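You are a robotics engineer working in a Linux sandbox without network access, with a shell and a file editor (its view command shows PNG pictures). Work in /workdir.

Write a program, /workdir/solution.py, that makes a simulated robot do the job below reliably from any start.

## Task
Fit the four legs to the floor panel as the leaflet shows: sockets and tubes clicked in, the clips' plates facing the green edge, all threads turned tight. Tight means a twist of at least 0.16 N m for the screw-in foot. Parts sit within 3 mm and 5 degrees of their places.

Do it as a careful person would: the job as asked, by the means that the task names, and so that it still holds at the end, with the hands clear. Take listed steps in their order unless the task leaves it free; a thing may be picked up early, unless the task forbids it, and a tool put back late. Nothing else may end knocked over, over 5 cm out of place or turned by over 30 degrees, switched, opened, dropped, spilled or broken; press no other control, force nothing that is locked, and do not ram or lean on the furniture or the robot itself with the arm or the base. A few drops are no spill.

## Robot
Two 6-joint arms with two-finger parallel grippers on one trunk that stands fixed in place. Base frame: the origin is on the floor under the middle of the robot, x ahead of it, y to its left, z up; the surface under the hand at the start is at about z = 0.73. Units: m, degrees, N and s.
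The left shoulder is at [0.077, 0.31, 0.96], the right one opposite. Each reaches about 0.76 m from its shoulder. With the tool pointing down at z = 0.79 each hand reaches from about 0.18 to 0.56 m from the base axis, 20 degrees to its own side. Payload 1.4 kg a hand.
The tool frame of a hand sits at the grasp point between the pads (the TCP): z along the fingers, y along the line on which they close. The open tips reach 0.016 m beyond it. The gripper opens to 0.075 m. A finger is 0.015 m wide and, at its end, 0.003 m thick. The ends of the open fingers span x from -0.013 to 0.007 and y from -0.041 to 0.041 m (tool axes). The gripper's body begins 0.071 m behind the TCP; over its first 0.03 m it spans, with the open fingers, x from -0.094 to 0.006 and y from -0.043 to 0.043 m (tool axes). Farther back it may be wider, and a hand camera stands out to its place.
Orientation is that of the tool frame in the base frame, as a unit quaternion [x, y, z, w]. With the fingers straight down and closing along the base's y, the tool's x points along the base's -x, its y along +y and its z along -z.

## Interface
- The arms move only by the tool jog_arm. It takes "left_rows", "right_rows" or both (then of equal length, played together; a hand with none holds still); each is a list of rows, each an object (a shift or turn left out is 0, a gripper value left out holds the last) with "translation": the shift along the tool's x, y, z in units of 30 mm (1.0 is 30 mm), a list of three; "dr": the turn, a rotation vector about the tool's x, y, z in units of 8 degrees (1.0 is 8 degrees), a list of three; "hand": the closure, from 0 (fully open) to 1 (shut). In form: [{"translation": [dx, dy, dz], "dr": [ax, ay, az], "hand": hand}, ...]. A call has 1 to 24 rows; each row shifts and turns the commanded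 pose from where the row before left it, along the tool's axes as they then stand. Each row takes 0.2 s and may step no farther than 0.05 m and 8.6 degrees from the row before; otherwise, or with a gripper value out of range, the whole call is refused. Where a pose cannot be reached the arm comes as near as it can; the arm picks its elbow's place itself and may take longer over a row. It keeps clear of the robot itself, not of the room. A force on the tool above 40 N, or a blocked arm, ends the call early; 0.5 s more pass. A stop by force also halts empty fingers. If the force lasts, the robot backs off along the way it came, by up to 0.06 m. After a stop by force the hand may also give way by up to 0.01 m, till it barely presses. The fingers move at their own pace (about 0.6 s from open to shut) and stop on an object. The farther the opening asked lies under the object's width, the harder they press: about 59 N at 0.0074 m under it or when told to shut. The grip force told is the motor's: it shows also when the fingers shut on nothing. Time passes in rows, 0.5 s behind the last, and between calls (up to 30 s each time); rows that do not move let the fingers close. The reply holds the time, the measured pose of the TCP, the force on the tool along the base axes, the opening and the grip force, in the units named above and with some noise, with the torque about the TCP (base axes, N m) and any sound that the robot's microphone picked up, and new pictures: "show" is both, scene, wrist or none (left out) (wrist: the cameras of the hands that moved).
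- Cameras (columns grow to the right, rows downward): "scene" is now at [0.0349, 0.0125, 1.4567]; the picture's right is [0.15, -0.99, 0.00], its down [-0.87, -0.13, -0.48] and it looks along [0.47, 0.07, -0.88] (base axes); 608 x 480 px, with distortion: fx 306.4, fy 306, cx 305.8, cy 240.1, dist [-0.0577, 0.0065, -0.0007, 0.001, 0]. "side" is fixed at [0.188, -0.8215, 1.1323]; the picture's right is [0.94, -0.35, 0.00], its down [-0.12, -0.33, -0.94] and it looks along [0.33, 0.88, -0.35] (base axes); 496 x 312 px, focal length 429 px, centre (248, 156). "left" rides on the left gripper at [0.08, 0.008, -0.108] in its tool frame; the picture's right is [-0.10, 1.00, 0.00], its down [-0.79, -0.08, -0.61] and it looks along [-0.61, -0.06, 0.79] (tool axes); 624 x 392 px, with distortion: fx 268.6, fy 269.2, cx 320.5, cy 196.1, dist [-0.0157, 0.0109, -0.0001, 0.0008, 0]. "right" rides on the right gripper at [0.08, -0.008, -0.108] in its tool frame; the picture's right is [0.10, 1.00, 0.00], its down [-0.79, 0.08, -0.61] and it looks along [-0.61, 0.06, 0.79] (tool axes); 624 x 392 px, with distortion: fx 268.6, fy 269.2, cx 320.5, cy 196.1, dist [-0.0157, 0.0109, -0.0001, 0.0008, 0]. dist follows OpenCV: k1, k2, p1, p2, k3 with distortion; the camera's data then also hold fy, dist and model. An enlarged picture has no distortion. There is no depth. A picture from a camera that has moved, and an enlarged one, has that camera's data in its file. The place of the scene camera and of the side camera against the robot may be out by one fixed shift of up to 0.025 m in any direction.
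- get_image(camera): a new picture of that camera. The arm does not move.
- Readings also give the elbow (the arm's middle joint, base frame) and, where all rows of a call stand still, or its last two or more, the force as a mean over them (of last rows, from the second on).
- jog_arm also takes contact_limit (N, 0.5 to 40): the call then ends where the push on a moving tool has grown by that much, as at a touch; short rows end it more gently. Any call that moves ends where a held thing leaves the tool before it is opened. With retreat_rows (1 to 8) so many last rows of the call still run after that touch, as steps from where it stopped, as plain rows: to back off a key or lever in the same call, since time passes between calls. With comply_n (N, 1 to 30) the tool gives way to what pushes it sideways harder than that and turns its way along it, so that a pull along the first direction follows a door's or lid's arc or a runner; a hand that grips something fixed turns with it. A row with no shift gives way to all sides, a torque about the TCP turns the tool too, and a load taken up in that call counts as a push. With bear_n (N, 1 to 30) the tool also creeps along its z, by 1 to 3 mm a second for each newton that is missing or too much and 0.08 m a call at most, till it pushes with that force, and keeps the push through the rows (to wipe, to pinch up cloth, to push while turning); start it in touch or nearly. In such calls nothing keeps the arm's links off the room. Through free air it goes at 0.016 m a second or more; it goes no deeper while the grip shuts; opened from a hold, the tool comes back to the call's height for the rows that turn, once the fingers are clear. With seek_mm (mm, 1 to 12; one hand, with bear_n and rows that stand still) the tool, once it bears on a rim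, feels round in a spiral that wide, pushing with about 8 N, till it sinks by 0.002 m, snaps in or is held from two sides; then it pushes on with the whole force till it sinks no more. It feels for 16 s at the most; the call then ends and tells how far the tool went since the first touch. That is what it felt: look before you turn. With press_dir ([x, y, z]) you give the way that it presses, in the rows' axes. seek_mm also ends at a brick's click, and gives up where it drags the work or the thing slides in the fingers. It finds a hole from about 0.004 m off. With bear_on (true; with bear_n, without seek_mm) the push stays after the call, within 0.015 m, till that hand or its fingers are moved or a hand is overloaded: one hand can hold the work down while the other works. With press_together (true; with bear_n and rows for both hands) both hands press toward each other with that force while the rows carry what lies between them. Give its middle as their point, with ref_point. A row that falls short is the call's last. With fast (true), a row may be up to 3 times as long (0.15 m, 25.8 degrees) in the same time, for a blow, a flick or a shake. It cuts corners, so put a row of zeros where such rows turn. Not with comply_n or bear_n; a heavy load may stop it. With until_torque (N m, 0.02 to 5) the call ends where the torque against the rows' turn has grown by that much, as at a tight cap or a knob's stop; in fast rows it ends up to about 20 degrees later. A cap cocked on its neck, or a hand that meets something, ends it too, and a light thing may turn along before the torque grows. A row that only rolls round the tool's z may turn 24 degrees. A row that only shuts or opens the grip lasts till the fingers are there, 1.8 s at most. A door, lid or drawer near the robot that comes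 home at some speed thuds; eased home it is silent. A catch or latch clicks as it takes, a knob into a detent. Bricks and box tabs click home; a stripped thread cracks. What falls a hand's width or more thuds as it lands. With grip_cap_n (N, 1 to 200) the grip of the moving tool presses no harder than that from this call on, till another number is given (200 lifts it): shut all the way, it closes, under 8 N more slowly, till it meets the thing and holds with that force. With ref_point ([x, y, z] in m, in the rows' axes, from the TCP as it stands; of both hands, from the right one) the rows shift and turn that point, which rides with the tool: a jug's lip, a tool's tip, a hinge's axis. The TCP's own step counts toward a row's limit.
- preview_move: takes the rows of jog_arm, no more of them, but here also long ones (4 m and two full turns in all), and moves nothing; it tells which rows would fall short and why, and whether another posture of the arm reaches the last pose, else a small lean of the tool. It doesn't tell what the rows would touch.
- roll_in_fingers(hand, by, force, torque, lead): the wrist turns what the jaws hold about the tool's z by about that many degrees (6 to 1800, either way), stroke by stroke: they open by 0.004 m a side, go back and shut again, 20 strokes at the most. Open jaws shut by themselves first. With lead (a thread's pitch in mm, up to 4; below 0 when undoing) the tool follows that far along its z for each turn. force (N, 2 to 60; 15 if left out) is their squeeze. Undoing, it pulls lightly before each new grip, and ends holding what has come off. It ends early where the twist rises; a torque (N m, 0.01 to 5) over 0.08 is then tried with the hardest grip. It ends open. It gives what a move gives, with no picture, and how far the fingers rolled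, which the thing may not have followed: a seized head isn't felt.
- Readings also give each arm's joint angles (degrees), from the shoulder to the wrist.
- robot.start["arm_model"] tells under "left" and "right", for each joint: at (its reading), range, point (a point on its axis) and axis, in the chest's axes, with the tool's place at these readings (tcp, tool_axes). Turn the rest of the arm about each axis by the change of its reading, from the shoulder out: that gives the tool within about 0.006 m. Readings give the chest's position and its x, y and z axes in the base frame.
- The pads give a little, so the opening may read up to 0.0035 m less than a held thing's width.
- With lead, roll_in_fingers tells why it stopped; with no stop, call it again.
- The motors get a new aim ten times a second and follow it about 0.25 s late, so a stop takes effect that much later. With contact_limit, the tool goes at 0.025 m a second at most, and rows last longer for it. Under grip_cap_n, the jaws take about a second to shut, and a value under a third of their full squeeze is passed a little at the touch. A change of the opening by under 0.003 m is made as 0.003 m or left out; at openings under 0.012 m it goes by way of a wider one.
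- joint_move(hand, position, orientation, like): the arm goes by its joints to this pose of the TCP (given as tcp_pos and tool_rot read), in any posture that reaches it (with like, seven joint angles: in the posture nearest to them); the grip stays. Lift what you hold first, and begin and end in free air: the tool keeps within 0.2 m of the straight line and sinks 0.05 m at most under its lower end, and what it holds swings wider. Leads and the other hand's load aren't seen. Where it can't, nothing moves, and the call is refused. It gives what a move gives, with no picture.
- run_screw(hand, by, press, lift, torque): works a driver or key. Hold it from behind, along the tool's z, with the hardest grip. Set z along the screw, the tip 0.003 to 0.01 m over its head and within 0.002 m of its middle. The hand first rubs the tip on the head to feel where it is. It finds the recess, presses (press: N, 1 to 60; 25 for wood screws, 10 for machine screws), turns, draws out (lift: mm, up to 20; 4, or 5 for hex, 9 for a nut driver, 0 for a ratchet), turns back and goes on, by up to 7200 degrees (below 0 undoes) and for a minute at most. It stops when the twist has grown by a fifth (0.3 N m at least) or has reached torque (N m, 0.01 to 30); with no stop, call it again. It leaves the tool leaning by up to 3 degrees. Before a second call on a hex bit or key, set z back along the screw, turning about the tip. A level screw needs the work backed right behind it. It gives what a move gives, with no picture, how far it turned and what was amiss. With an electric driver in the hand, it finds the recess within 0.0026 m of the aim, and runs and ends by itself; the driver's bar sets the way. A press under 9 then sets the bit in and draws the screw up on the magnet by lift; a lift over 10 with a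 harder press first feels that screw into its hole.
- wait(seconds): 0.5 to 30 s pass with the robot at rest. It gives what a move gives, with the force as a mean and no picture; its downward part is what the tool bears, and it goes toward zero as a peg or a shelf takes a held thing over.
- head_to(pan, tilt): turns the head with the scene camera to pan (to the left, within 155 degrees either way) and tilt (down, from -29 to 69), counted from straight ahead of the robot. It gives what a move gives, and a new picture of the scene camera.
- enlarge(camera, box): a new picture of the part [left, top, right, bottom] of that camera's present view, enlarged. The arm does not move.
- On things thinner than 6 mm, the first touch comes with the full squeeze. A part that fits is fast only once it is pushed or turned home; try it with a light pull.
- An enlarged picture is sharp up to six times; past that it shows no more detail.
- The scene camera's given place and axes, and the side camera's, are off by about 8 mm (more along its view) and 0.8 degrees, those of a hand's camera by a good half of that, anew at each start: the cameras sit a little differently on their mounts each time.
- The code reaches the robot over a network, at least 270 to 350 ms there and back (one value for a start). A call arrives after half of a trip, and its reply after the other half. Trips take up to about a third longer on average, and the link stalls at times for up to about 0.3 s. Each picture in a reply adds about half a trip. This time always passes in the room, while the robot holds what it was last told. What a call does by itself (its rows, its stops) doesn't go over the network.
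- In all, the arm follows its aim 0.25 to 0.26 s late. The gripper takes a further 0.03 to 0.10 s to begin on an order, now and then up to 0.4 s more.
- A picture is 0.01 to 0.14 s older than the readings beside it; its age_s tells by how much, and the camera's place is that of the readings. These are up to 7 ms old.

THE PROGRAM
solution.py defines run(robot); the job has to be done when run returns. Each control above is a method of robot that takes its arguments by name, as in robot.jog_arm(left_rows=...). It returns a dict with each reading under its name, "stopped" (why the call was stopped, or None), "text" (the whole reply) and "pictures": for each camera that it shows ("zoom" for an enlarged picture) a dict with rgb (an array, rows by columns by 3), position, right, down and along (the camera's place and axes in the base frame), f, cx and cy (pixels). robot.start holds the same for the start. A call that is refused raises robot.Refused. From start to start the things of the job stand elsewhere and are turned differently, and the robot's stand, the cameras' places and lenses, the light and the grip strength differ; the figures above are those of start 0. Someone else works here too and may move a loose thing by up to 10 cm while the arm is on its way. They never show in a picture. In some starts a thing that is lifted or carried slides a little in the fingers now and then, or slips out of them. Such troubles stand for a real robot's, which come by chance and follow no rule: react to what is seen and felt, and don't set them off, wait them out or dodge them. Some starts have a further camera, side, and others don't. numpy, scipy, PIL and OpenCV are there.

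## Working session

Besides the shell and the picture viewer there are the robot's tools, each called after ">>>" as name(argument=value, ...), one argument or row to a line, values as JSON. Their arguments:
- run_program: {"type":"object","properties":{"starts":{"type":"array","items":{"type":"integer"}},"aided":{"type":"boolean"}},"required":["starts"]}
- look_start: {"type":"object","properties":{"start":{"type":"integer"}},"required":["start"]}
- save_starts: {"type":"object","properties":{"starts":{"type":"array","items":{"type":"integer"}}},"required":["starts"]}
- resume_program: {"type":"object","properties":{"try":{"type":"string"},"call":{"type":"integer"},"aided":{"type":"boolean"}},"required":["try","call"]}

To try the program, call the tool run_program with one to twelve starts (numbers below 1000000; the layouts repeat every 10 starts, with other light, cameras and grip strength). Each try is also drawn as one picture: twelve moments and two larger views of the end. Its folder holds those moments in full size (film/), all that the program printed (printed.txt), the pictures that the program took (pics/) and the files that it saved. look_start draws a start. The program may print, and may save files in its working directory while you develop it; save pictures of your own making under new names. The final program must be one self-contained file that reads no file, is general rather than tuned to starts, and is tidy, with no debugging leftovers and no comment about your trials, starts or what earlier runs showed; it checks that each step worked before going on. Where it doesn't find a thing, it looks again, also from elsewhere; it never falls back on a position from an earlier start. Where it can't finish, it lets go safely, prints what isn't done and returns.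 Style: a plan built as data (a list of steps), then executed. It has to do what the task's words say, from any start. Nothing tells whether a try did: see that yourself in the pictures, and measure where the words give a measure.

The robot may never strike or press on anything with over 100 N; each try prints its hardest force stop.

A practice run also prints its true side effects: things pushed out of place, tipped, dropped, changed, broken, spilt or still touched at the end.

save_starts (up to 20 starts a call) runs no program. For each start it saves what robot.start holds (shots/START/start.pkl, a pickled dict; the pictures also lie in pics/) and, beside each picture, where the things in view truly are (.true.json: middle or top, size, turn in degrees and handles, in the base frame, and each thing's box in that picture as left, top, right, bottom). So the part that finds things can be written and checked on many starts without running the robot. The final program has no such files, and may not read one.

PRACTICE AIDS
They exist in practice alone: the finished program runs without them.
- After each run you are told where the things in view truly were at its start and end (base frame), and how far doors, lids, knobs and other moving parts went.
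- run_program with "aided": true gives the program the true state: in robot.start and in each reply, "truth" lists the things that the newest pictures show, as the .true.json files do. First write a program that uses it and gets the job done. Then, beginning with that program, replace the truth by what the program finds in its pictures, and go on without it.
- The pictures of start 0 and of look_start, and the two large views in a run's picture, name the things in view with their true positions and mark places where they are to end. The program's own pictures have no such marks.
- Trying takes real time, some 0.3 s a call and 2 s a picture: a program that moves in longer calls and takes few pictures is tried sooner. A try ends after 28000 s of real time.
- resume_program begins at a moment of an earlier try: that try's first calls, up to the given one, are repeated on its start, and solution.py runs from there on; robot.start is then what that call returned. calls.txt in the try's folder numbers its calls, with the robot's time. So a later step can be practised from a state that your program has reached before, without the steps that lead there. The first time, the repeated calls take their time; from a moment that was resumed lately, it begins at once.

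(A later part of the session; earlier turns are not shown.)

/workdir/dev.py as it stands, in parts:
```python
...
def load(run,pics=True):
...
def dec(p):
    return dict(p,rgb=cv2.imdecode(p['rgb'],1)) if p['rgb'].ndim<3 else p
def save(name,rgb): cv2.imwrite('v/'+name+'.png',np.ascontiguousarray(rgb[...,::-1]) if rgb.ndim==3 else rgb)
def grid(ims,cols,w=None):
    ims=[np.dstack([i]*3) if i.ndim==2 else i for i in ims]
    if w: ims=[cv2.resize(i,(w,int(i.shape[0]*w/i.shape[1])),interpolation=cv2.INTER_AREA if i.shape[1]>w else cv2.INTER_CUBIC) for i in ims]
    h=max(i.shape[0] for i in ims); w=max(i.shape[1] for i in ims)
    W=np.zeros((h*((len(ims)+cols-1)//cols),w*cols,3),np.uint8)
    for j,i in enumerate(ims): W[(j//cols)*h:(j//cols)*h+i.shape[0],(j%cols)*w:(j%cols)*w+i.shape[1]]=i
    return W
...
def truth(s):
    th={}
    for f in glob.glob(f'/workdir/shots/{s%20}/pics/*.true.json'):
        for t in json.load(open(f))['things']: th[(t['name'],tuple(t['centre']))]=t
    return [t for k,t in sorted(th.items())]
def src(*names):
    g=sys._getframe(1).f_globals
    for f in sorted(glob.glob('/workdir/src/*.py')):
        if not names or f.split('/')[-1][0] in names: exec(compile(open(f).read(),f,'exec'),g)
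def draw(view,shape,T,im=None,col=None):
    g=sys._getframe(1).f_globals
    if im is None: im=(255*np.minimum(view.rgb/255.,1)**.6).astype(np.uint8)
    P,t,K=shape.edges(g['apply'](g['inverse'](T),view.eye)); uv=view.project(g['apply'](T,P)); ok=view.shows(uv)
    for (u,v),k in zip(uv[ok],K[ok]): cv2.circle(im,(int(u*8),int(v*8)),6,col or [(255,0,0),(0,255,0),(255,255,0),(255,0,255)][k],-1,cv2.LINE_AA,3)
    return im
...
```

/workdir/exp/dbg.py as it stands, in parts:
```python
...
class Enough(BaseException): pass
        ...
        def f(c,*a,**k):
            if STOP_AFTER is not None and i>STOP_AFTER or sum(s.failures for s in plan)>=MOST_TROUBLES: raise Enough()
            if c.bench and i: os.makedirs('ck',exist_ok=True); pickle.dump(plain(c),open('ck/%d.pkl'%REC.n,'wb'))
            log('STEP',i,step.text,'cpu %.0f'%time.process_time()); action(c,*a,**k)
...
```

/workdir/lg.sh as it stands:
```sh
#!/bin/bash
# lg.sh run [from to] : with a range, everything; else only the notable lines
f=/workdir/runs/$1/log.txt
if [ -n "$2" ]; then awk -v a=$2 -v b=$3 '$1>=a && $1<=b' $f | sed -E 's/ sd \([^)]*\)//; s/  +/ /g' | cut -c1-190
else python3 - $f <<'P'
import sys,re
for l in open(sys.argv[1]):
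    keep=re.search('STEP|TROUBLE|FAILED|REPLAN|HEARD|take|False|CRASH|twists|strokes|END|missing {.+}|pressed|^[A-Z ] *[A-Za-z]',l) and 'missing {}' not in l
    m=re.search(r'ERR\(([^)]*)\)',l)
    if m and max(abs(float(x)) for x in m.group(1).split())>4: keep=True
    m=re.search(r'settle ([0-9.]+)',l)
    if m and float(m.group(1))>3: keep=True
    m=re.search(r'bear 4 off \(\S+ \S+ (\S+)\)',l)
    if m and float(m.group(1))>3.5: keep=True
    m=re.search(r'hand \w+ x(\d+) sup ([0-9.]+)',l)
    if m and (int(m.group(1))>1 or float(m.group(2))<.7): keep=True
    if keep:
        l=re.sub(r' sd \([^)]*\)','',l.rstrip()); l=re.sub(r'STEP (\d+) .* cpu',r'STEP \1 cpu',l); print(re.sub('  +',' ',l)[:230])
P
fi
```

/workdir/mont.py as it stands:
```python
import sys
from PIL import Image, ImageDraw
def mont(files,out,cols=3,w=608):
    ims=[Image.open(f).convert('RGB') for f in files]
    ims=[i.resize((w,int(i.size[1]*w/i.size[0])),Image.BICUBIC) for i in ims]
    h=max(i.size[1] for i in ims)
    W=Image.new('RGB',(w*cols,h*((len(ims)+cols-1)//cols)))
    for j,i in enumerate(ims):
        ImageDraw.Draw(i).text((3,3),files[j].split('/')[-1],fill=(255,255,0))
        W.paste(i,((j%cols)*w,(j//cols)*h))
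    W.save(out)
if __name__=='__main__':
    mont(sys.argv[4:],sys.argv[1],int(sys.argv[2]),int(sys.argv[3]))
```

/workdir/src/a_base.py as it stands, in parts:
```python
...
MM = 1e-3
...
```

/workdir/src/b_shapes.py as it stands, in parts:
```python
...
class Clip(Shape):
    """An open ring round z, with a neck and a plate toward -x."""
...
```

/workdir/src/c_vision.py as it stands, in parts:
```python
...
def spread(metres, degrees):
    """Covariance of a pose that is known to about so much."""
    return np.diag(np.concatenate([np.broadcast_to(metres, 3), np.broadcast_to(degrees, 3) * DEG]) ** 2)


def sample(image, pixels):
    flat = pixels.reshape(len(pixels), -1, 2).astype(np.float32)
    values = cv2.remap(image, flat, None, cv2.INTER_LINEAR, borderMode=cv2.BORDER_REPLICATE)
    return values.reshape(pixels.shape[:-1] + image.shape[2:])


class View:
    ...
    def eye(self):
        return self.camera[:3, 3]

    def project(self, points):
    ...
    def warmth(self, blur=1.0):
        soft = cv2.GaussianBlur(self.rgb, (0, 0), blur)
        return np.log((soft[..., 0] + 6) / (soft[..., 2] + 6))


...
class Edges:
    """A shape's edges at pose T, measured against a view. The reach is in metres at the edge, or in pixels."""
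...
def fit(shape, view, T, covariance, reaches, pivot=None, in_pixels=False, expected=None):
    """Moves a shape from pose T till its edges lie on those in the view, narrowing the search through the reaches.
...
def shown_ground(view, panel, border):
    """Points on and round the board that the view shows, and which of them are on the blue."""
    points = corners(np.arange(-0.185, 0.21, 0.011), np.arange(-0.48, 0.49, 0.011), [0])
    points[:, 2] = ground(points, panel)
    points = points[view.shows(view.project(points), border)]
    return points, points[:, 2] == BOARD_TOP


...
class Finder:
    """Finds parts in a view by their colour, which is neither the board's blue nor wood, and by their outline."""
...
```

```bash
cd /workdir; for s in 0 7; do echo == $s; ./lg.sh 017_start$s; done
```

```text
== 0
 0 0 STEP 0 cpu 1
 23 63 STEP 1 cpu 15
 23 63 take socket (-50.8 202.5 758.0) t10 left h20 lean 30
 47 102 pressed socket to 12 clicked True firmest 37
 50 108 STEP 2 cpu 15
 50 108 take socket (-31.3 438.8 756.6) t0 left h20 lean 15
 77 154 pressed socket to 23 clicked True firmest 57
 80 160 STEP 3 cpu 16
 80 160 take socket (78.3 226.3 756.8) t0 left h20 lean 10
 87 171 settle 3.3 in 1 q3 66
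 112 212 pressed socket to 26 clicked True firmest 64
 115 217 STEP 4 cpu 16
 115 217 take socket (-162.3 360.0 758.1) t26 left h20 lean 0
 142 265 pressed socket to 23 clicked True firmest 82
 145 270 STEP 5 cpu 17
 145 270 STEP 6 cpu 17
 145 270 take tube (-1.3 -333.4 786.7) t0 right h48 lean 30
 161 303 settle 4.3 in 4 q3 51
 169 315 bear 4 off (-1.5 2.8 18.1) turn 0.7 F [-1.6, -3.3, 13.4]
 185 342 pressed tube to 29 clicked True firmest 35
 188 348 STEP 7 cpu 18
 188 348 take tube (-164.9 -115.9 755.1) t90 left h77 lean -40
 202 384 hand tube x1 sup 0.72/38 o0.48 c0.90 moved (-2.8 -0.2 1.1|0.5 -1.1 0.4) w 0.0317 ERR(2.6 0.7 7.4) tilt 1.1/4
 209 393 hand tube x1 sup 0.71/40 o0.73 c0.64 moved (-2.8 -0.4 3.1|0.0 -0.0 0.0) w 0.0314 ERR(3.3 0.8 5.9) tilt 1.0/2
 218 408 pressed tube to 9 clicked True firmest 25
 221 414 STEP 8 cpu 19
 221 414 take tube (-164.7 -364.2 755.1) t90 right h48 lean 55
 254 475 pressed tube to 25 clicked True firmest 41
 257 480 STEP 9 cpu 19
 257 480 take tube (-5.8 -470.9 754.0) t101 right h77 lean 70
 264 496 settle 4.2 in 1 q3 69
 287 537 pressed tube to 23 clicked True firmest 32
 290 543 STEP 10 cpu 20
 290 543 take clip (72.7 412.7 748.2) t0 left h17 lean 32
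 320 605 STEP 11 cpu 21
 320 605 take clip (67.0 300.5 748.3) t1 left h15 lean 10
 325 616 settle 6.3 in 2 q3 67
 338 643 take clip (-9.0 1.0 772.2) t0 left h17 lean 32
 340 648 sight clip False sup 0.19/133 o0.19 c0.19 moved (-0.0 -0.0 0.0|0.0 0.0 0.0) ERR(-1.0 3.0 6.2) tilt 0.0/0 yaw 45.4/45.0
 340 648 missing {'clip': 1}
 340 648 TROUBLE Trouble('a clip is no longer where it was') stand_off < take < carry_out < bring < slide_on < f < execute
 355 670 missing {'clip': 1}
 371 687 missing {'clip': 1}
 384 702 missing {'clip': 1}
 384 702 STEP 11 cpu 55
 385 721 take foot (-183.8 -217.0 757.5) t1 left h9 lean 10
 404 770 TROUBLE Trouble('no clip can be brought to leg 4') plan_next < bring < slide_on < f < execute
 418 779 missing {'clip': 1}
 434 795 missing {'clip': 1}
 447 810 missing {'clip': 1}
 447 810 STEP 11 cpu 92
 448 830 missing {'clip': 1}
 449 845 missing {'clip': 1}
 450 856 take foot (-50.1 319.2 771.5) t0 left h9 lean 10
 465 889 take foot (-50.7 240.3 771.5) t0 left h9 lean 5
 481 915 take foot (-47.9 340.9 773.2) t1 left h9 lean -10
 488 926 settle 3.8 in 1 q3 68
 499 945 take foot (-47.8 241.0 772.4) t0 left h9 lean 0
 514 970 take foot (-48.1 339.4 773.0) t0 left h2 lean 0
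 530 996 take foot (-89.4 419.0 760.6) t0 left h9 lean 0
 547 1023 take foot (-71.4 319.1 771.3) t1 left h9 lean 5
 563 1049 take foot (-109.8 417.6 760.3) t0 left h9 lean -25
 582 1083 TROUBLE Trouble('no clip has got to leg 4') bring < slide_on < f < execute
 597 1095 missing {'clip': 1}
 613 1111 missing {'clip': 1}
 626 1126 missing {'clip': 1}
 626 1126 TROUBLE Enough() f < execute < run
 626 1126 END cpu 147
== 7
 0 0 STEP 0 cpu 1
 23 58 STEP 1 cpu 10
 23 58 take socket (-157.3 308.8 757.3) t7 right h20 lean 30
 55 122 pressed socket to 23 clicked True firmest 41
 58 128 STEP 2 cpu 11
 58 128 take socket (-26.1 431.3 756.6) t0 left h20 lean 30
 85 179 pressed socket to 12 clicked True firmest 45
 88 184 STEP 3 cpu 11
 88 184 take socket (74.6 257.9 756.6) t0 left h20 lean 35
 115 230 pressed socket to 20 clicked True firmest 37
 118 236 STEP 4 cpu 12
 118 236 take socket (-175.8 399.9 756.6) t0 left h20 lean 5
 141 275 pressed socket to 12 clicked True firmest 65
 144 281 STEP 5 cpu 12
 144 281 STEP 6 cpu 12
 144 281 take tube (3.4 -325.9 786.7) t1 right h77 lean 20
 165 320 pressed tube to 12 clicked True firmest 57
 168 326 STEP 7 cpu 13
 168 326 take tube (-122.5 -358.7 755.9) t91 right h77 lean 45
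 196 383 pressed tube to 12 clicked True firmest 41
 199 389 STEP 8 cpu 13
 199 389 take tube (-47.5 -444.1 755.3) t90 right h77 lean 100
 217 429 take tube (-10.5 -0.2 772.9) t90 right h62 lean 60
 222 439 settle 3.3 in 1 q3 94
 244 478 pressed tube to 20 clicked True firmest 38
 247 483 STEP 9 cpu 16
 247 483 take tube (159.3 -392.9 755.2) t90 right h34 lean 130
 266 524 take tube (-69.0 280.7 770.6) t90 left h77 lean 45
 296 585 pressed tube to 18 clicked True firmest 41
 299 590 STEP 10 cpu 17
 299 590 take clip (90.7 409.4 749.0) t2 left h17 lean 46
 330 646 take clip (-72.2 -99.8 791.7) t1 right h17 lean 40
 348 685 STEP 11 cpu 19
 348 685 take clip (182.0 235.1 749.0) t2 left h17 lean 40
 359 711 TROUBLE Trouble('the fingers have not shut on the clip as they should') check_width < take < carry_out < bring < slide_on < f < execute
 374 723 STEP 11 cpu 26
 374 723 take clip (182.8 232.3 748.3) t2 left h17 lean 40
 383 754 TROUBLE Trouble('the fingers have not shut on the clip as they should') check_width < take < carry_out < bring < slide_on < f < execute
 398 767 STEP 11 cpu 32
 398 767 take clip (182.6 230.2 748.3) t2 left h17 lean 46
 407 798 TROUBLE Trouble('the fingers have not shut on the clip as they should') check_width < take < carry_out < bring < slide_on < f < execute
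 422 810 TROUBLE Enough() f < execute < run
 422 810 END cpu 39
```

```bash
cd /workdir; ./lg.sh 017_start0 290 405; ./lg.sh 017_start7 299 410
```

```text
 290 543 STEP 10 slide a clip onto leg 3, its plate toward the green edge cpu 20
 290 543 move cost 13 to leg
 290 543 take clip (72.7 412.7 748.2) t0 left h17 lean 32
 293 559 fix l OK x1 0.80/49 0.00/0 surprise (1.5 1.2 -3.4|0.7 0.6 0.7) panel (-0.4 0.3) 0.0
 294 559 sight clip True sup 0.78/134 o0.81 c0.72 moved (-0.5 2.1 -1.4|1.3 -1.0 1.5) ERR(-0.8 -0.3 -1.3) tilt 1.6/0 yaw 60.8/60.0
 300 569 shut w 0.041 off (0.5 -1.2 -0.7|0.3 0.2 0.1)
 304 580 hand clip x1 sup 0.84/102 o0.88 c0.77 moved (-0.5 0.8 -0.8|0.2 0.8 1.4) w 0.041 ERR(-1.2 1.5 0.8) tilt 0.4/2 yaw -1.9/-2.0
 304 580 fix l OK x1 0.76/244 0.93/26 surprise (-1.8 0.4 0.7|-0.2 0.2 -0.2) panel (-0.3 0.3) -0.0
 309 588 settle 1.2 in 4 q3 104
 311 589 hand clip x1 sup 0.86/102 o0.90 c0.79 moved (-0.0 -0.0 -0.0|0.2 0.1 0.3) w 0.041 ERR(-3.4 0.8 1.9) tilt 1.1/1 yaw -0.7/0.0
 311 589 fix l OK x1 0.75/238 0.93/27 surprise (0.6 0.9 -1.0|0.0 0.1 0.1) panel (-0.2 0.2) -0.0
 311 589 settle 0.4 in 0 q3 104
 313 594 bear 4 off (-2.7 1.4 -9.4) turn 0.8 F [1.7, 0.0, 2.9] 
 314 597 bear 2 off (-2.3 1.1 0.2) turn 0.5 F [0.7, 0.3, 6.3] 
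 319 605 fix l OK x1 0.74/242 0.94/34 surprise (0.6 -0.2 -0.8|-0.1 -0.0 0.0) panel (-0.4 -0.0) -0.0
 320 605 sight clip True sup 0.83/51 o0.81 c0.77 moved (0.8 0.5 -0.2|-0.4 -0.2 1.9) ERR(-1.7 0.4 -0.2) tilt 0.4/0 yaw 1.9/0.0
 320 605 STEP 11 slide a clip onto leg 4, its plate toward the green edge cpu 21
 320 605 move cost 24 to (-3.6 6.4 757.0) t0
 320 605 take clip (67.0 300.5 748.3) t1 left h15 lean 10
 321 611 fix l OK x1 0.90/94 0.88/14 surprise (-0.9 0.9 -0.1|-0.1 -0.2 0.1) panel (-0.2 0.0) -0.1
 322 611 sight clip True sup 0.69/145 o0.63 c0.76 moved (0.2 -0.5 0.1|0.7 1.1 1.1) ERR(2.2 -0.9 0.4) tilt 2.6/0 yaw 171.3/170.0
 325 616 settle 6.3 in 2 q3 67
 328 622 shut w 0.04 off (-0.2 -0.5 -0.7|-0.1 -0.1 0.1)
 332 632 hand clip x1 sup 0.85/96 o0.80 c0.87 moved (-0.5 -0.0 -4.3|1.2 -2.3 -4.9) w 0.04 ERR(-3.1 -0.2 3.4) tilt 3.1/2 yaw 49.9/50.0
 332 632 fix l OK x1 0.73/42 0.95/41 surprise (1.2 2.9 0.9|0.1 -0.2 0.2) panel (-0.1 -0.1) -0.0
 334 636 bear 1 off (0.2 -0.1 5.4) turn 0.2 F [2.3, 0.5, 8.5] 
 338 643 move cost 13 to leg
 338 643 take clip (-9.0 1.0 772.2) t0 left h17 lean 32
 339 648 fix l OK x1 0.67/68 0.94/31 surprise (0.0 0.1 -1.0|-0.3 0.2 -0.1) panel (-0.0 0.1) -0.0
 340 648 sight clip False sup 0.19/133 o0.19 c0.19 moved (-0.0 -0.0 0.0|0.0 0.0 0.0) ERR(-1.0 3.0 6.2) tilt 0.0/0 yaw 45.4/45.0
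 340 648 found 
 340 648 missing {'clip': 1}
 340 648 TROUBLE Trouble('a clip is no longer where it was') stand_off < take < carry_out < bring < slide_on < f < execute
 355 670 head 0 58 0.79/598 0.98/103 panel (-0.4 0.0) -0.0
 355 670 seated foot (-65.3 100.1) 0.07 (-0.3 -0.6 -10.9|-0.5 1.1 0.0)
 355 670 seated foot (-65.5 -99.9) -0.11 (-0.3 -0.0 -6.8|-0.1 -0.5 0.0)
 355 670 seated foot (84.7 99.9) 0.20 (-0.1 -0.3 -9.7|0.2 -0.4 0.0)
 355 670 seated foot (84.5 -100.1) -0.05 (-0.3 0.1 -10.0|0.0 -0.8 -0.0)
 355 670 seated clip (-65.3 100.1) 0.37 (-0.4 0.3 -1.1|-0.0 0.7 -89.1)
 355 670 seated clip (-65.5 -99.9) 0.65 (-0.0 -1.2 0.4|-0.3 0.3 -0.9)
 355 670 found f0.80 f0.76 f0.90 f0.85
 355 670 missing {'clip': 1}
 371 687 head 14 52 0.83/600 0.98/104 panel (-0.5 0.0) -0.1
 371 687 found 
 371 687 missing {'clip': 1}
 384 702 head -14 64 0.79/598 0.97/102 panel (-0.5 -0.0) -0.0
 384 702 found 
 384 702 missing {'clip': 1}
 384 702 STEP 11 slide a clip onto leg 4, its plate toward the green edge cpu 55
 385 721 fix l OK x1 0.66/212 0.95/36 surprise (2.4 -0.8 -0.4|-0.5 -0.4 -0.0) panel (-0.1 0.1) -0.1
 385 721 found f0.71 c0.72 c0.63
 385 721 missing {}
 385 721 move cost 20 to (-50.0 320.0 775.0) t0
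 385 721 take foot (-183.8 -217.0 757.5) t1 left h9 lean 10
 386 738 fix l OK x1 0.84/160 0.90/18 surprise (-1.8 -0.8 -0.8|0.3 -0.1 -0.2) panel (-0.0 -0.1) -0.1
 387 738 sight foot True sup 0.87/126 o0.89 c0.80 moved (0.0 1.0 1.1|1.5 1.1 -0.0) ERR(-0.7 1.0 0.6) tilt 1.2/0
 393 748 shut w 0.0461 off (-0.1 1.1 -0.8|-0.0 -0.0 -0.0)
 397 757 hand foot x1 sup 0.93/94 o0.96 c0.84 moved (-0.7 -0.1 -0.1|0.9 -1.7 -0.2) w 0.0461 ERR(-0.9 -0.5 -0.6) tilt 2.0/2
 397 757 fix l OK x1 0.86/116 0.93/25 surprise (-0.0 0.5 0.5|-0.2 -0.1 0.1) panel (-0.1 0.2) -0.1
 400 763 bear 1 off (-1.5 0.6 1.1) turn 0.3 F [1.1, -1.2, 2.2] 
 404 770 TROUBLE Trouble('no clip can be brought to leg 4') plan_next < bring < slide_on < f < execute
 299 590 STEP 10 slide a clip onto leg 3, its plate toward the green edge cpu 17
 299 590 move cost 16 to leg
 299 590 take clip (90.7 409.4 749.0) t2 left h17 lean 46
 300 595 fix l OK x1 0.81/89 0.75/14 surprise (-0.8 1.8 -0.3|-0.0 0.0 0.7) panel (0.0 -0.1) -0.1
 301 595 sight clip True sup 0.87/127 o0.91 c0.79 moved (2.3 1.6 -0.1|-2.8 0.1 1.7) ERR(1.0 0.9 1.0) tilt 1.0/0 yaw 5.6/4.0
 307 606 shut w 0.0401 off (-0.2 0.9 -0.7|-0.1 0.0 -0.1)
 311 615 hand clip x1 sup 0.95/93 o0.95 c0.89 moved (2.0 0.9 -3.5|-0.4 0.8 -1.0) w 0.0401 ERR(-0.2 1.5 1.3) tilt 1.3/2 yaw 0.0/-1.0
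 311 615 fix l OK x1 0.91/238 0.92/23 surprise (-2.5 -0.3 -0.3|0.2 0.1 -0.3) panel (0.4 -0.2) -0.1
 316 624 settle 0.7 in 4 q3 60
 318 625 hand clip x1 sup 0.96/93 o0.95 c0.92 moved (0.0 0.2 -0.2|-0.7 -0.3 0.1) w 0.0401 ERR(-3.7 0.3 2.5) tilt 1.1/1 yaw 0.6/0.0
 318 625 fix l OK x1 0.88/231 0.92/22 surprise (1.3 1.1 -1.6|0.1 0.1 0.2) panel (0.5 -0.2) -0.1
 321 630 settle 0.5 in 3 q3 60
 323 634 bear 4 off (-1.6 4.0 -17.7) turn 1.3 F [0.8, -1.7, 3.0] 
 324 638 bear 2 off (-2.4 1.5 -1.8) turn 0.6 F [-0.5, 0.6, 5.7] 
 329 646 fix l OK x1 0.77/247 0.79/31 surprise (2.7 -0.3 -0.3|-0.1 -0.1 -0.1) panel (0.3 -0.5) -0.0
 330 646 sight clip True sup 0.83/126 o0.85 c0.78 moved (1.6 0.5 -0.3|0.3 0.5 -4.8) ERR(-0.2 0.2 -0.3) tilt 0.6/0 yaw -4.8/-6.0
 330 646 take clip (-72.2 -99.8 791.7) t1 right h17 lean 40
 334 665 fix r OK x1 0.84/172 0.87/61 surprise (0.0 0.3 1.0|0.1 -0.2 0.0) panel (0.1 -0.3) 0.0
 335 665 sight clip True sup 0.59/47 o0.54 c0.67 moved (0.2 0.1 0.4|-0.2 -1.6 0.2) ERR(-0.2 0.5 0.1) tilt 1.1/0 yaw -4.5/-6.0
 340 674 shut w 0.0401 off (-3.0 0.2 -0.5|0.3 -0.6 -0.1)
 342 675 hand clip x1 sup 0.75/100 o0.77 c0.71 moved (1.0 -0.2 1.5|0.1 3.2 1.7) w 0.0401 ERR(-0.6 0.3 -1.4) tilt 2.2/0 yaw -6.6/-6.0
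 347 685 fix r OK x1 0.85/164 0.89/71 surprise (0.5 0.6 -0.2|0.0 0.0 0.1) panel (0.0 -0.2) 0.1
 348 685 sight clip True sup 0.78/128 o0.84 c0.70 moved (1.0 -0.2 -0.5|-0.2 0.8 -1.6) ERR(-1.0 -0.4 -0.5) tilt 0.8/0 yaw -1.5/0.0
 348 685 STEP 11 slide a clip onto leg 4, its plate toward the green edge cpu 19
 348 685 move cost 30 to (96.4 246.4 739.0) t0
 348 685 take clip (182.0 235.1 749.0) t2 left h17 lean 40
 352 700 fix l OK x1 0.95/42 0.91/20 surprise (0.2 1.0 -0.5|-0.1 -0.1 0.3) panel (0.2 -0.2) 0.0
 353 700 sight clip True sup 0.91/121 o0.90 c0.90 moved (1.4 -2.0 -1.3|-0.5 2.0 -1.0) ERR(0.4 -3.8 -0.2) tilt 0.4/0 yaw 62.2/63.0
 359 711 shut w 0.0522 off (2.9 0.2 0.5|0.0 0.2 0.0)
 359 711 TROUBLE Trouble('the fingers have not shut on the clip as they should') check_width < take < carry_out < bring < slide_on < f < execute
 374 723 head 0 58 0.73/586 0.98/106 panel (-0.5 -0.0) -0.0
 374 723 seated foot (-65.5 100.0) -0.03 (-0.4 -0.3 -10.1|0.3 -0.4 0.0)
 374 723 seated foot (-65.5 -100.0) -0.06 (-0.5 -0.3 -9.8|0.1 -0.2 0.0)
 374 723 seated foot (84.5 100.0) 0.12 (-0.2 0.6 -6.3|0.0 -0.8 -0.0)
 374 723 seated foot (84.5 -100.0) 0.03 (-0.4 -0.5 -9.7|0.2 -0.2 -0.0)
 374 723 seated clip (-65.5 100.0) 0.28 (0.7 -0.5 1.5|-0.4 0.4 -134.2)
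 374 723 seated clip (-65.5 -100.0) 0.69 (0.1 0.8 -0.7|0.1 0.4 1.1)
 374 723 found f0.88 f0.87 f0.81 f0.83 c0.72
 374 723 missing {}
 374 723 STEP 11 slide a clip onto leg 4, its plate toward the green edge cpu 26
 374 723 move cost 30 to (96.4 246.4 739.0) t0
 374 723 take clip (182.8 232.3 748.3) t2 left h17 lean 40
 376 743 fix l OK x1 0.96/46 0.91/21 surprise (-0.6 0.9 -0.4|-0.1 -0.2 0.2) panel (-0.2 -0.1) -0.1
 377 743 sight clip True sup 0.89/121 o0.88 c0.88 moved (-0.9 -1.8 -0.8|-2.5 -0.4 -0.6) ERR(-0.0 -3.5 -0.6) tilt 0.4/0 yaw 62.9/63.0
 383 754 shut w 0.052 off (-1.2 0.8 -0.6|-0.1 -0.2 -0.0)
 383 754 TROUBLE Trouble('the fingers have not shut on the clip as they should') check_width < take < carry_out < bring < slide_on < f < execute
 398 767 head 0 58 0.73/587 0.98/106 panel (-0.5 -0.0) -0.0
 398 767 seated foot (-65.4 100.0) -0.03 (-0.4 -0.3 -10.0|0.2 -0.4 0.0)
 398 767 seated foot (-65.5 -100.0) -0.08 (-0.5 -0.0 -7.3|0.1 0.0 0.0)
 398 767 seated foot (84.6 100.0) 0.10 (-0.3 0.1 -10.0|0.2 -0.2 0.0)
 398 767 seated foot (84.5 -100.0) 0.03 (-0.4 -0.5 -9.7|0.4 0.1 -0.0)
 398 767 seated clip (-65.4 100.0) 0.29 (0.6 0.6 0.8|-0.2 -1.1 146.0)
 398 767 seated clip (-65.5 -100.0) 0.71 (0.2 0.8 -0.6|0.1 0.4 1.1)
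 398 767 found f0.91 f0.89 f0.84 f0.84 c0.72
 398 767 missing {}
 398 767 STEP 11 slide a clip onto leg 4, its plate toward the green edge cpu 32
 398 767 move cost 31 to (-63.6 306.4 753.0) t0
 398 767 take clip (182.6 230.2 748.3) t2 left h17 lean 46
 400 787 fix l OK x1 0.95/41 0.91/20 surprise (-0.5 0.5 -0.5|-0.0 -0.2 0.2) panel (-0.2 -0.0) -0.1
 401 787 sight clip True sup 0.89/120 o0.85 c0.89 moved (-1.0 -2.6 -1.2|-1.4 1.5 -1.9) ERR(-0.3 -3.4 -1.0) tilt 2.0/0 yaw 61.9/64.0
 407 798 shut w 0.0526 off (-1.2 1.2 -0.6|-0.2 -0.1 0.1)
 407 798 TROUBLE Trouble('the fingers have not shut on the clip as they should') check_width < take < carry_out < bring < slide_on < f < execute
```

```bash
cd /workdir; ls runs/017_start0/dbg | awk '$0>"0290"' | head -22 | tr '\n' ' '; ls runs/017_start7/dbg | awk '$0>"0299"' | tr '\n' ' '
```

```text
0294_sight.jpg 0304_hand.jpg 0311_hand.jpg 0320_sight.jpg 0322_sight.jpg 0332_hand.jpg 0340_search.jpg 0340_sight.jpg 0355_search.jpg 0371_search.jpg 0384_search.jpg 0385_search.jpg 0387_sight.jpg 0397_hand.jpg 0418_search.jpg 0434_search.jpg 0447_search.jpg 0448_search.jpg 0449_search.jpg 0450_search.jpg 0452_sight.jpg 0459_hand.jpg 0301_sight.jpg 0311_hand.jpg 0318_hand.jpg 0330_sight.jpg 0335_sight.jpg 0342_hand.jpg 0348_sight.jpg 0353_sight.jpg 0374_search.jpg 0377_sight.jpg 0398_search.jpg 0401_sight.jpg 0422_search.jpg 
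```

```bash
cd /workdir; a=runs/017_start0/dbg; b=runs/017_start7/dbg; python mont.py v/a.png 3 500 $a/0294_sight.jpg $a/0304_hand.jpg $a/0320_sight.jpg $a/0322_sight.jpg $a/0332_hand.jpg $a/0340_sight.jpg $b/0311_hand.jpg $b/0335_sight.jpg $b/0353_sight.jpg
```

```text
(no output)
```

View /workdir/v/a.png

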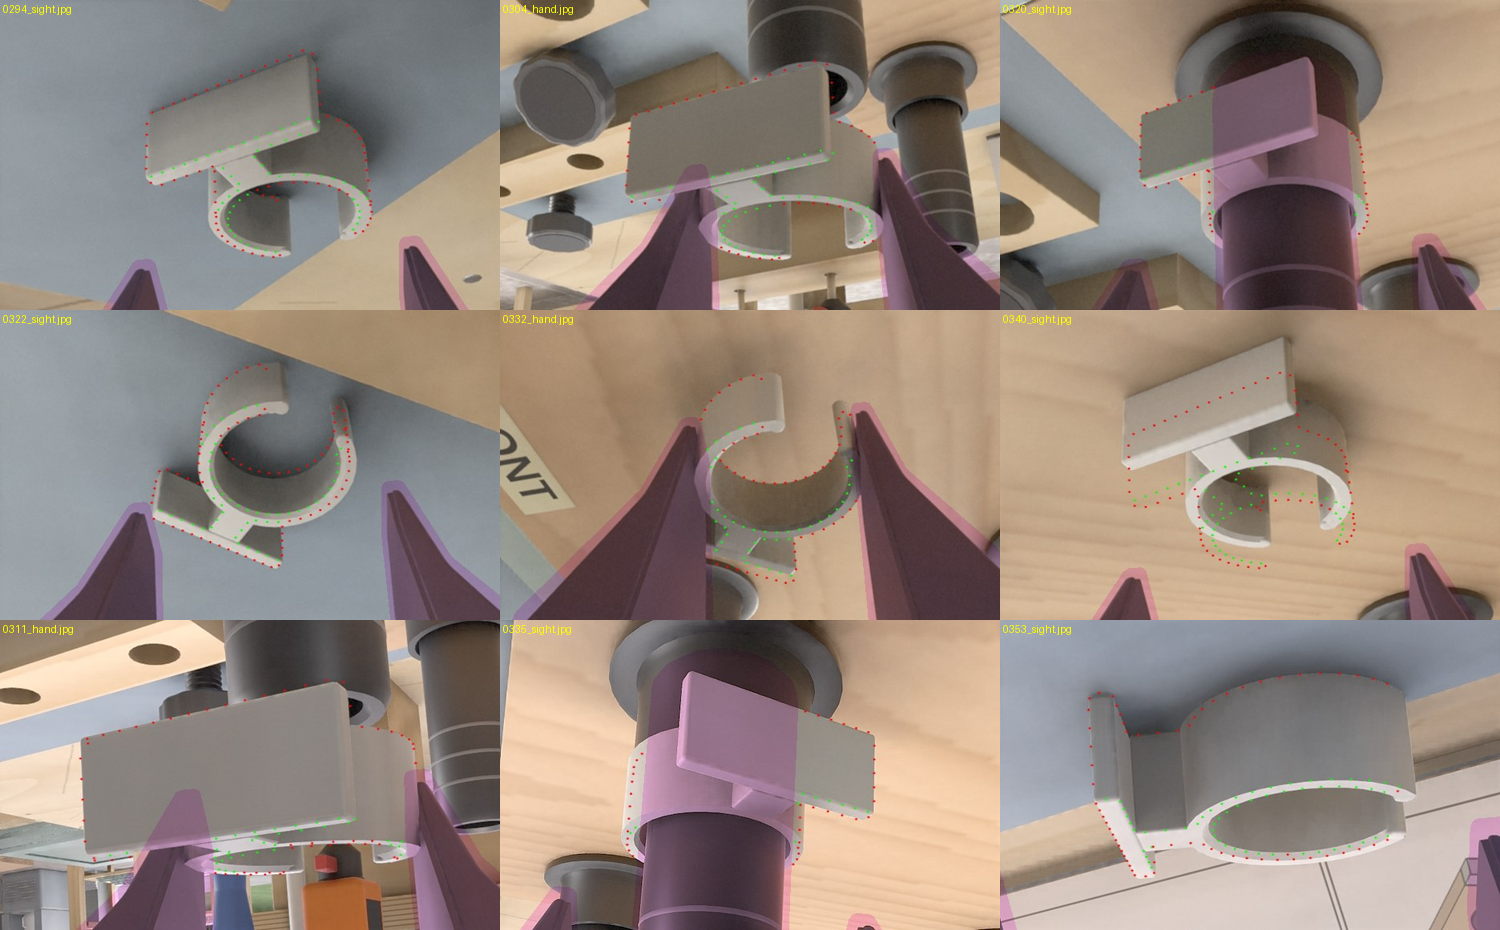

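View /workdir/runs/017_start0/dbg/0355_search.jpg

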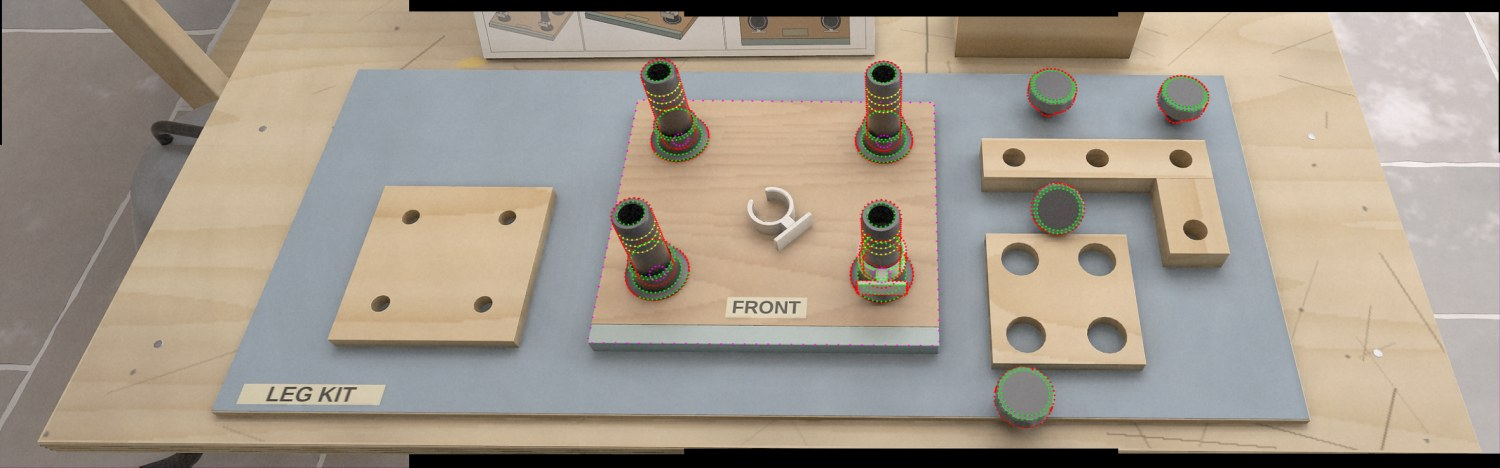

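```bash
cd /workdir; export OMP_NUM_THREADS=1 OPENBLAS_NUM_THREADS=1; cat det.py; cat > hv.py <<'E'
from dev import *
def head_view(run,upto,g):
    """the stitched view of the head_to that precedes call upto"""
    L=[x for x in load(run,False) if x[0]<=upto and x[1] in('head_to','enlarge')]
    i=max(i for i,x in enumerate(L) if x[1]=='head_to'); S=dec(L[i][3]['pictures']['scene']); Z=[dec(x[3]['pictures']['zoom']) for x in L[i+1:] if x[2]['camera']=='scene']
    v=g['View'](S,g['stated_camera'](S)); v.camera=g['inverse'](g['search_board'](v))@v.camera; E=np.array([0,0,.75])
    g['locate_camera'](v,np.eye(4),E,g['spread'](.02,2),.002,(5,3,2)); v=g['stitched'](v,Z)
    panel=g['locate_camera'](v,np.eye(4),E,g['spread'](.004,.4),.006,(18,10,6,3,2))[0]
    return v,panel
E
cat > t.py <<'E'
from hv import *
src('a','b','c')
print([t for t in truth(0) if 'clip' in t['name']][0])
ims=[]
for run,n in (('017_start0',355),('017_start2',180),('016_start4',170)):
    v,panel=head_view(run,n,globals()); f=Finder(v,panel); s=f.small
    points, blue = shown_ground(s, panel, 2); warmth=s.warmth(.6)
    cold,warm=[np.median(sample(warmth,s.project(points[c])[None])) for c in (blue,~blue)]; tone=(warmth-cold)/(warm-cold); print(cold,warm)
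    c=s.project(np.array([0,0,.76])).astype(int); sl=np.s_[max(c[1]-125,0):c[1]+105,c[0]-130:c[0]+170]
    ims+=[s.rgb[sl].astype(np.uint8),cv2.applyColorMap(np.uint8(np.clip(tone[sl]/1.5,0,1)*255),cv2.COLORMAP_TURBO)[...,::-1],np.uint8((f.likeness[sl]+1)*127)]
save('a',grid(ims,3,480))
E
python t.py
```

```text
from dev import *
src('a','b','c')
import time
KINDS={'leg socket':'socket','leg tube':'tube','plinth clip':'clip','screw-in foot':'foot'}
ims=[]; res={}; tubes=[]
for s in map(int,sys.argv[1]):
    S,Z,cam=pickle.load(open(f'data/tiles{s}.pkl','rb')); t0=time.time(); v=stitched(View(S,cam),Z)
    panel,cov,e1,e2=locate_camera(v,np.eye(4),EZ*.75,spread(.005,.5),.002,(6,3,2))
    F=Finder(v,panel); like=F.likeness.copy(); parts=[(g.score,g.kind,g.pose) for g in F.search()]; res[s]=[(k,T) for _,k,T in parts]
    O=np.array([PANELS[s][0]-.001,PANELS[s][1],0]); tr=[t for t in truth(s) if t['name'] in KINDS]; out=[]
    for sc,k,T in parts:
        m=apply(T,SHAPES[k].middle); t=min(tr,key=lambda t:norm(t['centre']-O-m)); d=(m-t['centre']+O)*1e3; dt=angle(T[:3,2],EZ)/DEG-t['tilt']
        bad=KINDS[t['name']]!=k or norm(d)>4 or (abs(dt)>6 and not(k=='clip' and abs(dt)>174))
        if k=='tube':
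            u=v.project(m); cv=v.copy(hidden=v.hidden*0); im=(255*np.minimum(v.rgb/255.,1)**.6).astype(np.uint8); cv2.circle(im,tuple(v.project(apply(T,EZ*.108)).astype(int).tolist()),7,(255,0,0),-1); tubes.append(cv2.getRectSubPix(im,(260,260),tuple(map(float,u))))
        out.append(('\n   BAD %s/%s %s t%d%+d %.2f\n  '%(k,t['name'],d.round(),t['tilt'],dt,sc)) if bad else '%s%.2f'%(k if '[' in k else k[0],sc))
    print(s,len(parts),'%.1fs'%(time.time()-t0),'sup %.2f %.2f'%(e1.support,e2.support),(panel[:2,3]*1e3).round(1),' '.join(out))
    v.hidden[:]=0; im=None
    for sc,k,T in parts: im=draw(v,SHAPES[k],T,im)
    ims+=[im,cv2.resize(((like+1)*127).astype(np.uint8),im.shape[1::-1])]
save('a',grid(ims[:6],2,1000))
if len(res)==10: pickle.dump(res,open('data/layouts.pkl','wb'))
if len(sys.argv)>2:
    a=ims[0]; l=np.dstack([ims[1]]*3); w=a.shape[1]
    save('a',grid([np.hstack([x[100:760,int(w*.04):int(w*.34)],x[100:760,int(w*.54):int(w*.9)]]) for x in (a,l)],1))
save('b',grid(tubes,10,150))
{'name': 'plinth clip', 'centre': [0.54, 0.411, 0.748], 'size': [0.042, 0.053, 0.018], 'yaw': 80.0, 'tilt': 0, 'foot_top_z': [0.739, 0.757], 'box': [312, 239, 339, 268]}
-0.14399084 0.5037011
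-0.15011942 0.45868102
-0.17450193 0.4124785
```

View /workdir/v/a.png

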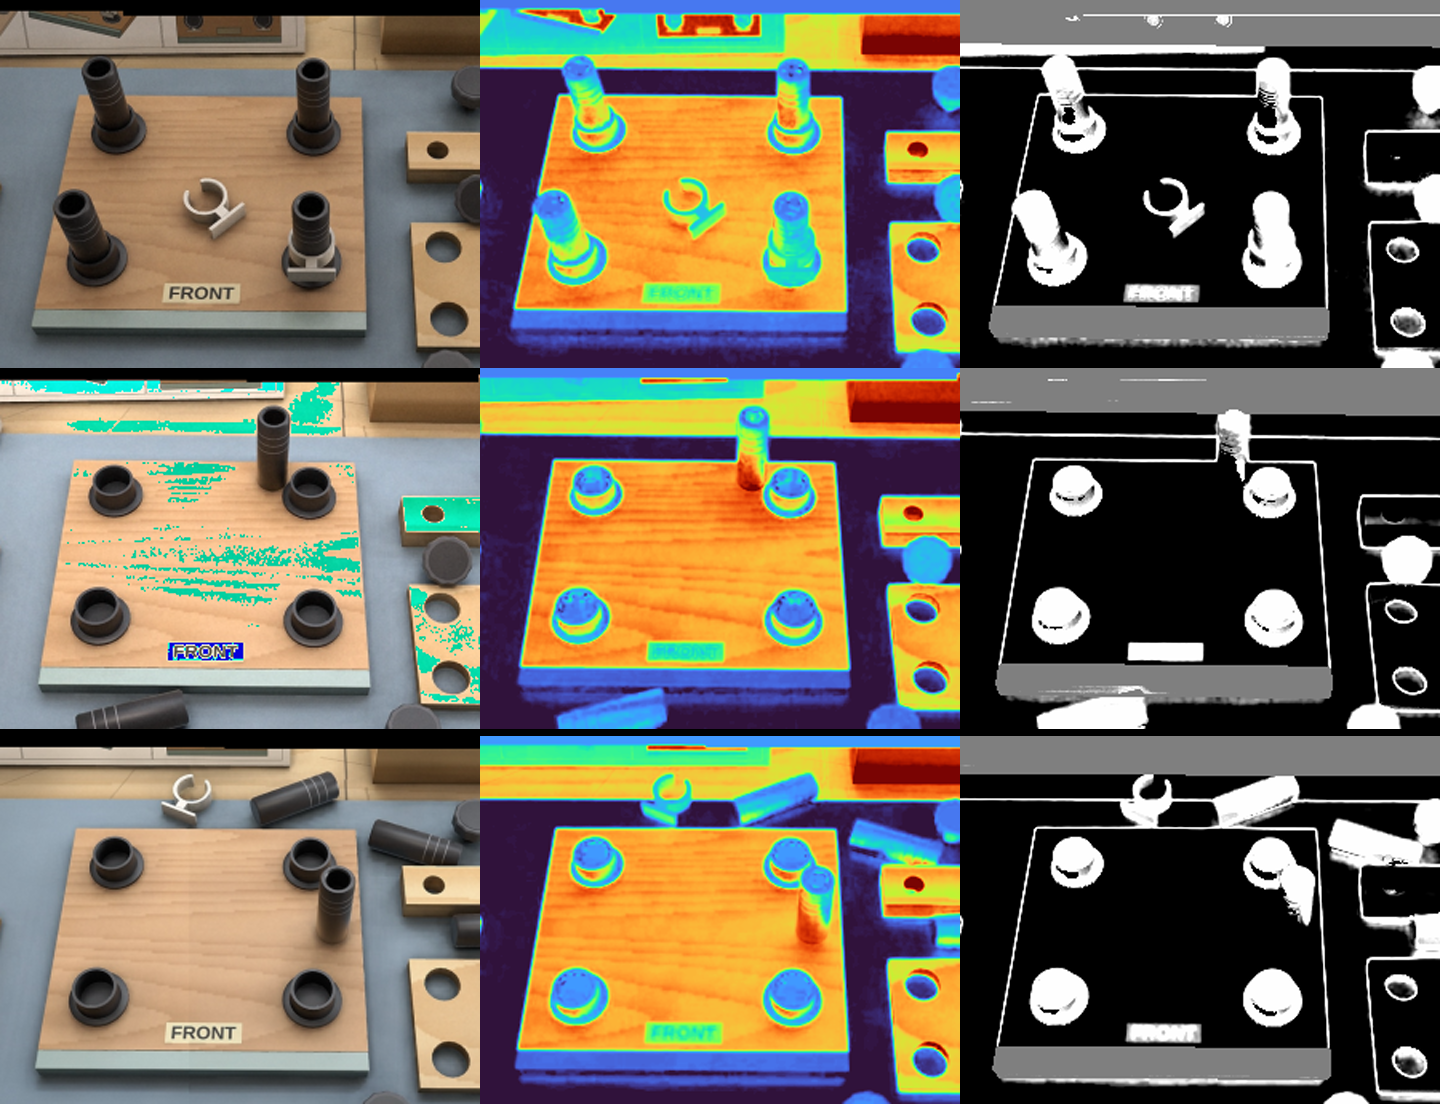

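```bash
cd /workdir; export OMP_NUM_THREADS=1 OPENBLAS_NUM_THREADS=1; cat >> hv.py <<'E'
def notes(run,g,tags=('sight','hand'),kind=None):
    out=[]
    for n,name,k,r in load(run,False):
        if name=='enlarge': Z=r['pictures']['zoom']
        if name=='note' and k['tag'] in tags and kind in(None,r['kind']):
            v=g['View'](dec(Z),r['camera']); v.hidden=np.unpackbits(r['hidden'])[:v.hidden.size].reshape(v.hidden.shape); out.append((run,n,k['tag'],v,r))
    return out
E
cat > clipfit.py <<'E'
from hv import *
src('a','b','c')
N=[x for run in('017_start0','017_start7','017_start4') for x in notes(run,globals(),kind='clip')]
N=[x for x in N if (x[0][-1],x[1]) not in(('0',340),('7',377),('7',401))]; print([(x[0][-1],x[1]) for x in N])
P=dict(outer=20.4,inner=17,gap=30,neck=4,back=-31,front=-35,half=21,height=18)
poses=[x[4]['pose'] for x in N]
def ev(P,keep=False):
    sh=Clip(**P); tot=0; sup=[]
    for i,(run,n,tag,v,r) in enumerate(N):
        f=fit(sh,v,poses[i],spread(.004,4),np.array([2,1.5,1,.7] if keep else[1.2,1,.7])*MM); e=Edges(v,sh,f.pose,1.2*MM)
        tot+=np.sum(1/(1+(e.error/1.2)**2))/len(e.hit); sup.append(e.support)
        if keep: poses[i]=f.pose
    return tot/len(N),np.round(sup,2)
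print('old',ev({})); ev(P,True); best=ev(P)[0]
for scale in(1,.5,.5):
    for k,st in dict(outer=.4,inner=.4,gap=3,neck=.6,back=.6,front=.6,height=.5).items():
        for d in(1,-1):
            while True:
                Q=dict(P); Q[k]=round(Q[k]+d*st*scale,2); s=ev(Q)[0]
                if s>best+2e-4: P,best=Q,s
                else: break
    ev(P,True); best=ev(P)[0]; print(P,ev(P))
sh=Clip(**P); save('a',grid([draw(x[3],sh,T) for x,T in zip(N,poses)][:9],3,500))
E
time python clipfit.py
```

```text
[('0', 294), ('0', 304), ('0', 311), ('0', 320), ('0', 322), ('0', 332), ('7', 301), ('7', 311), ('7', 318), ('7', 330), ('7', 335), ('7', 342), ('7', 348), ('7', 353), ('4', 281)]
old (np.float64(0.6119515159429461), array([0.76, 0.77, 0.8 , 0.84, 0.68, 0.84, 0.84, 0.86, 0.92, 0.73, 0.68, 0.67, 0.75, 0.91, 0.71]))
{'outer': 21.6, 'inner': 18.6, 'gap': 27, 'neck': 5.2, 'back': -31, 'front': -34.4, 'half': 21, 'height': 18} (np.float64(0.7658967310388156), array([0.96, 0.92, 0.95, 0.9 , 0.88, 0.89, 0.92, 0.9 , 0.92, 0.8 , 0.96, 0.71, 0.84, 0.87, 0.9 ]))
{'outer': 21.6, 'inner': 18.6, 'gap': 25.5, 'neck': 5.2, 'back': -30.7, 'front': -34.4, 'half': 21, 'height': 18} (np.float64(0.7814211787516768), array([0.96, 0.93, 0.96, 0.9 , 0.9 , 0.91, 0.94, 0.9 , 0.93, 0.81, 0.96, 0.75, 0.84, 0.86, 0.91]))
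{'outer': 21.6, 'inner': 18.6, 'gap': 25.5, 'neck': 5.2, 'back': -30.7, 'front': -34.4, 'half': 21, 'height': 18} (np.float64(0.780871723051033), array([0.96, 0.93, 0.97, 0.9 , 0.9 , 0.91, 0.94, 0.88, 0.93, 0.81, 0.96, 0.75, 0.84, 0.86, 0.91]))
real	0m11.435s
user	0m11.311s
sys	0m0.096s
```

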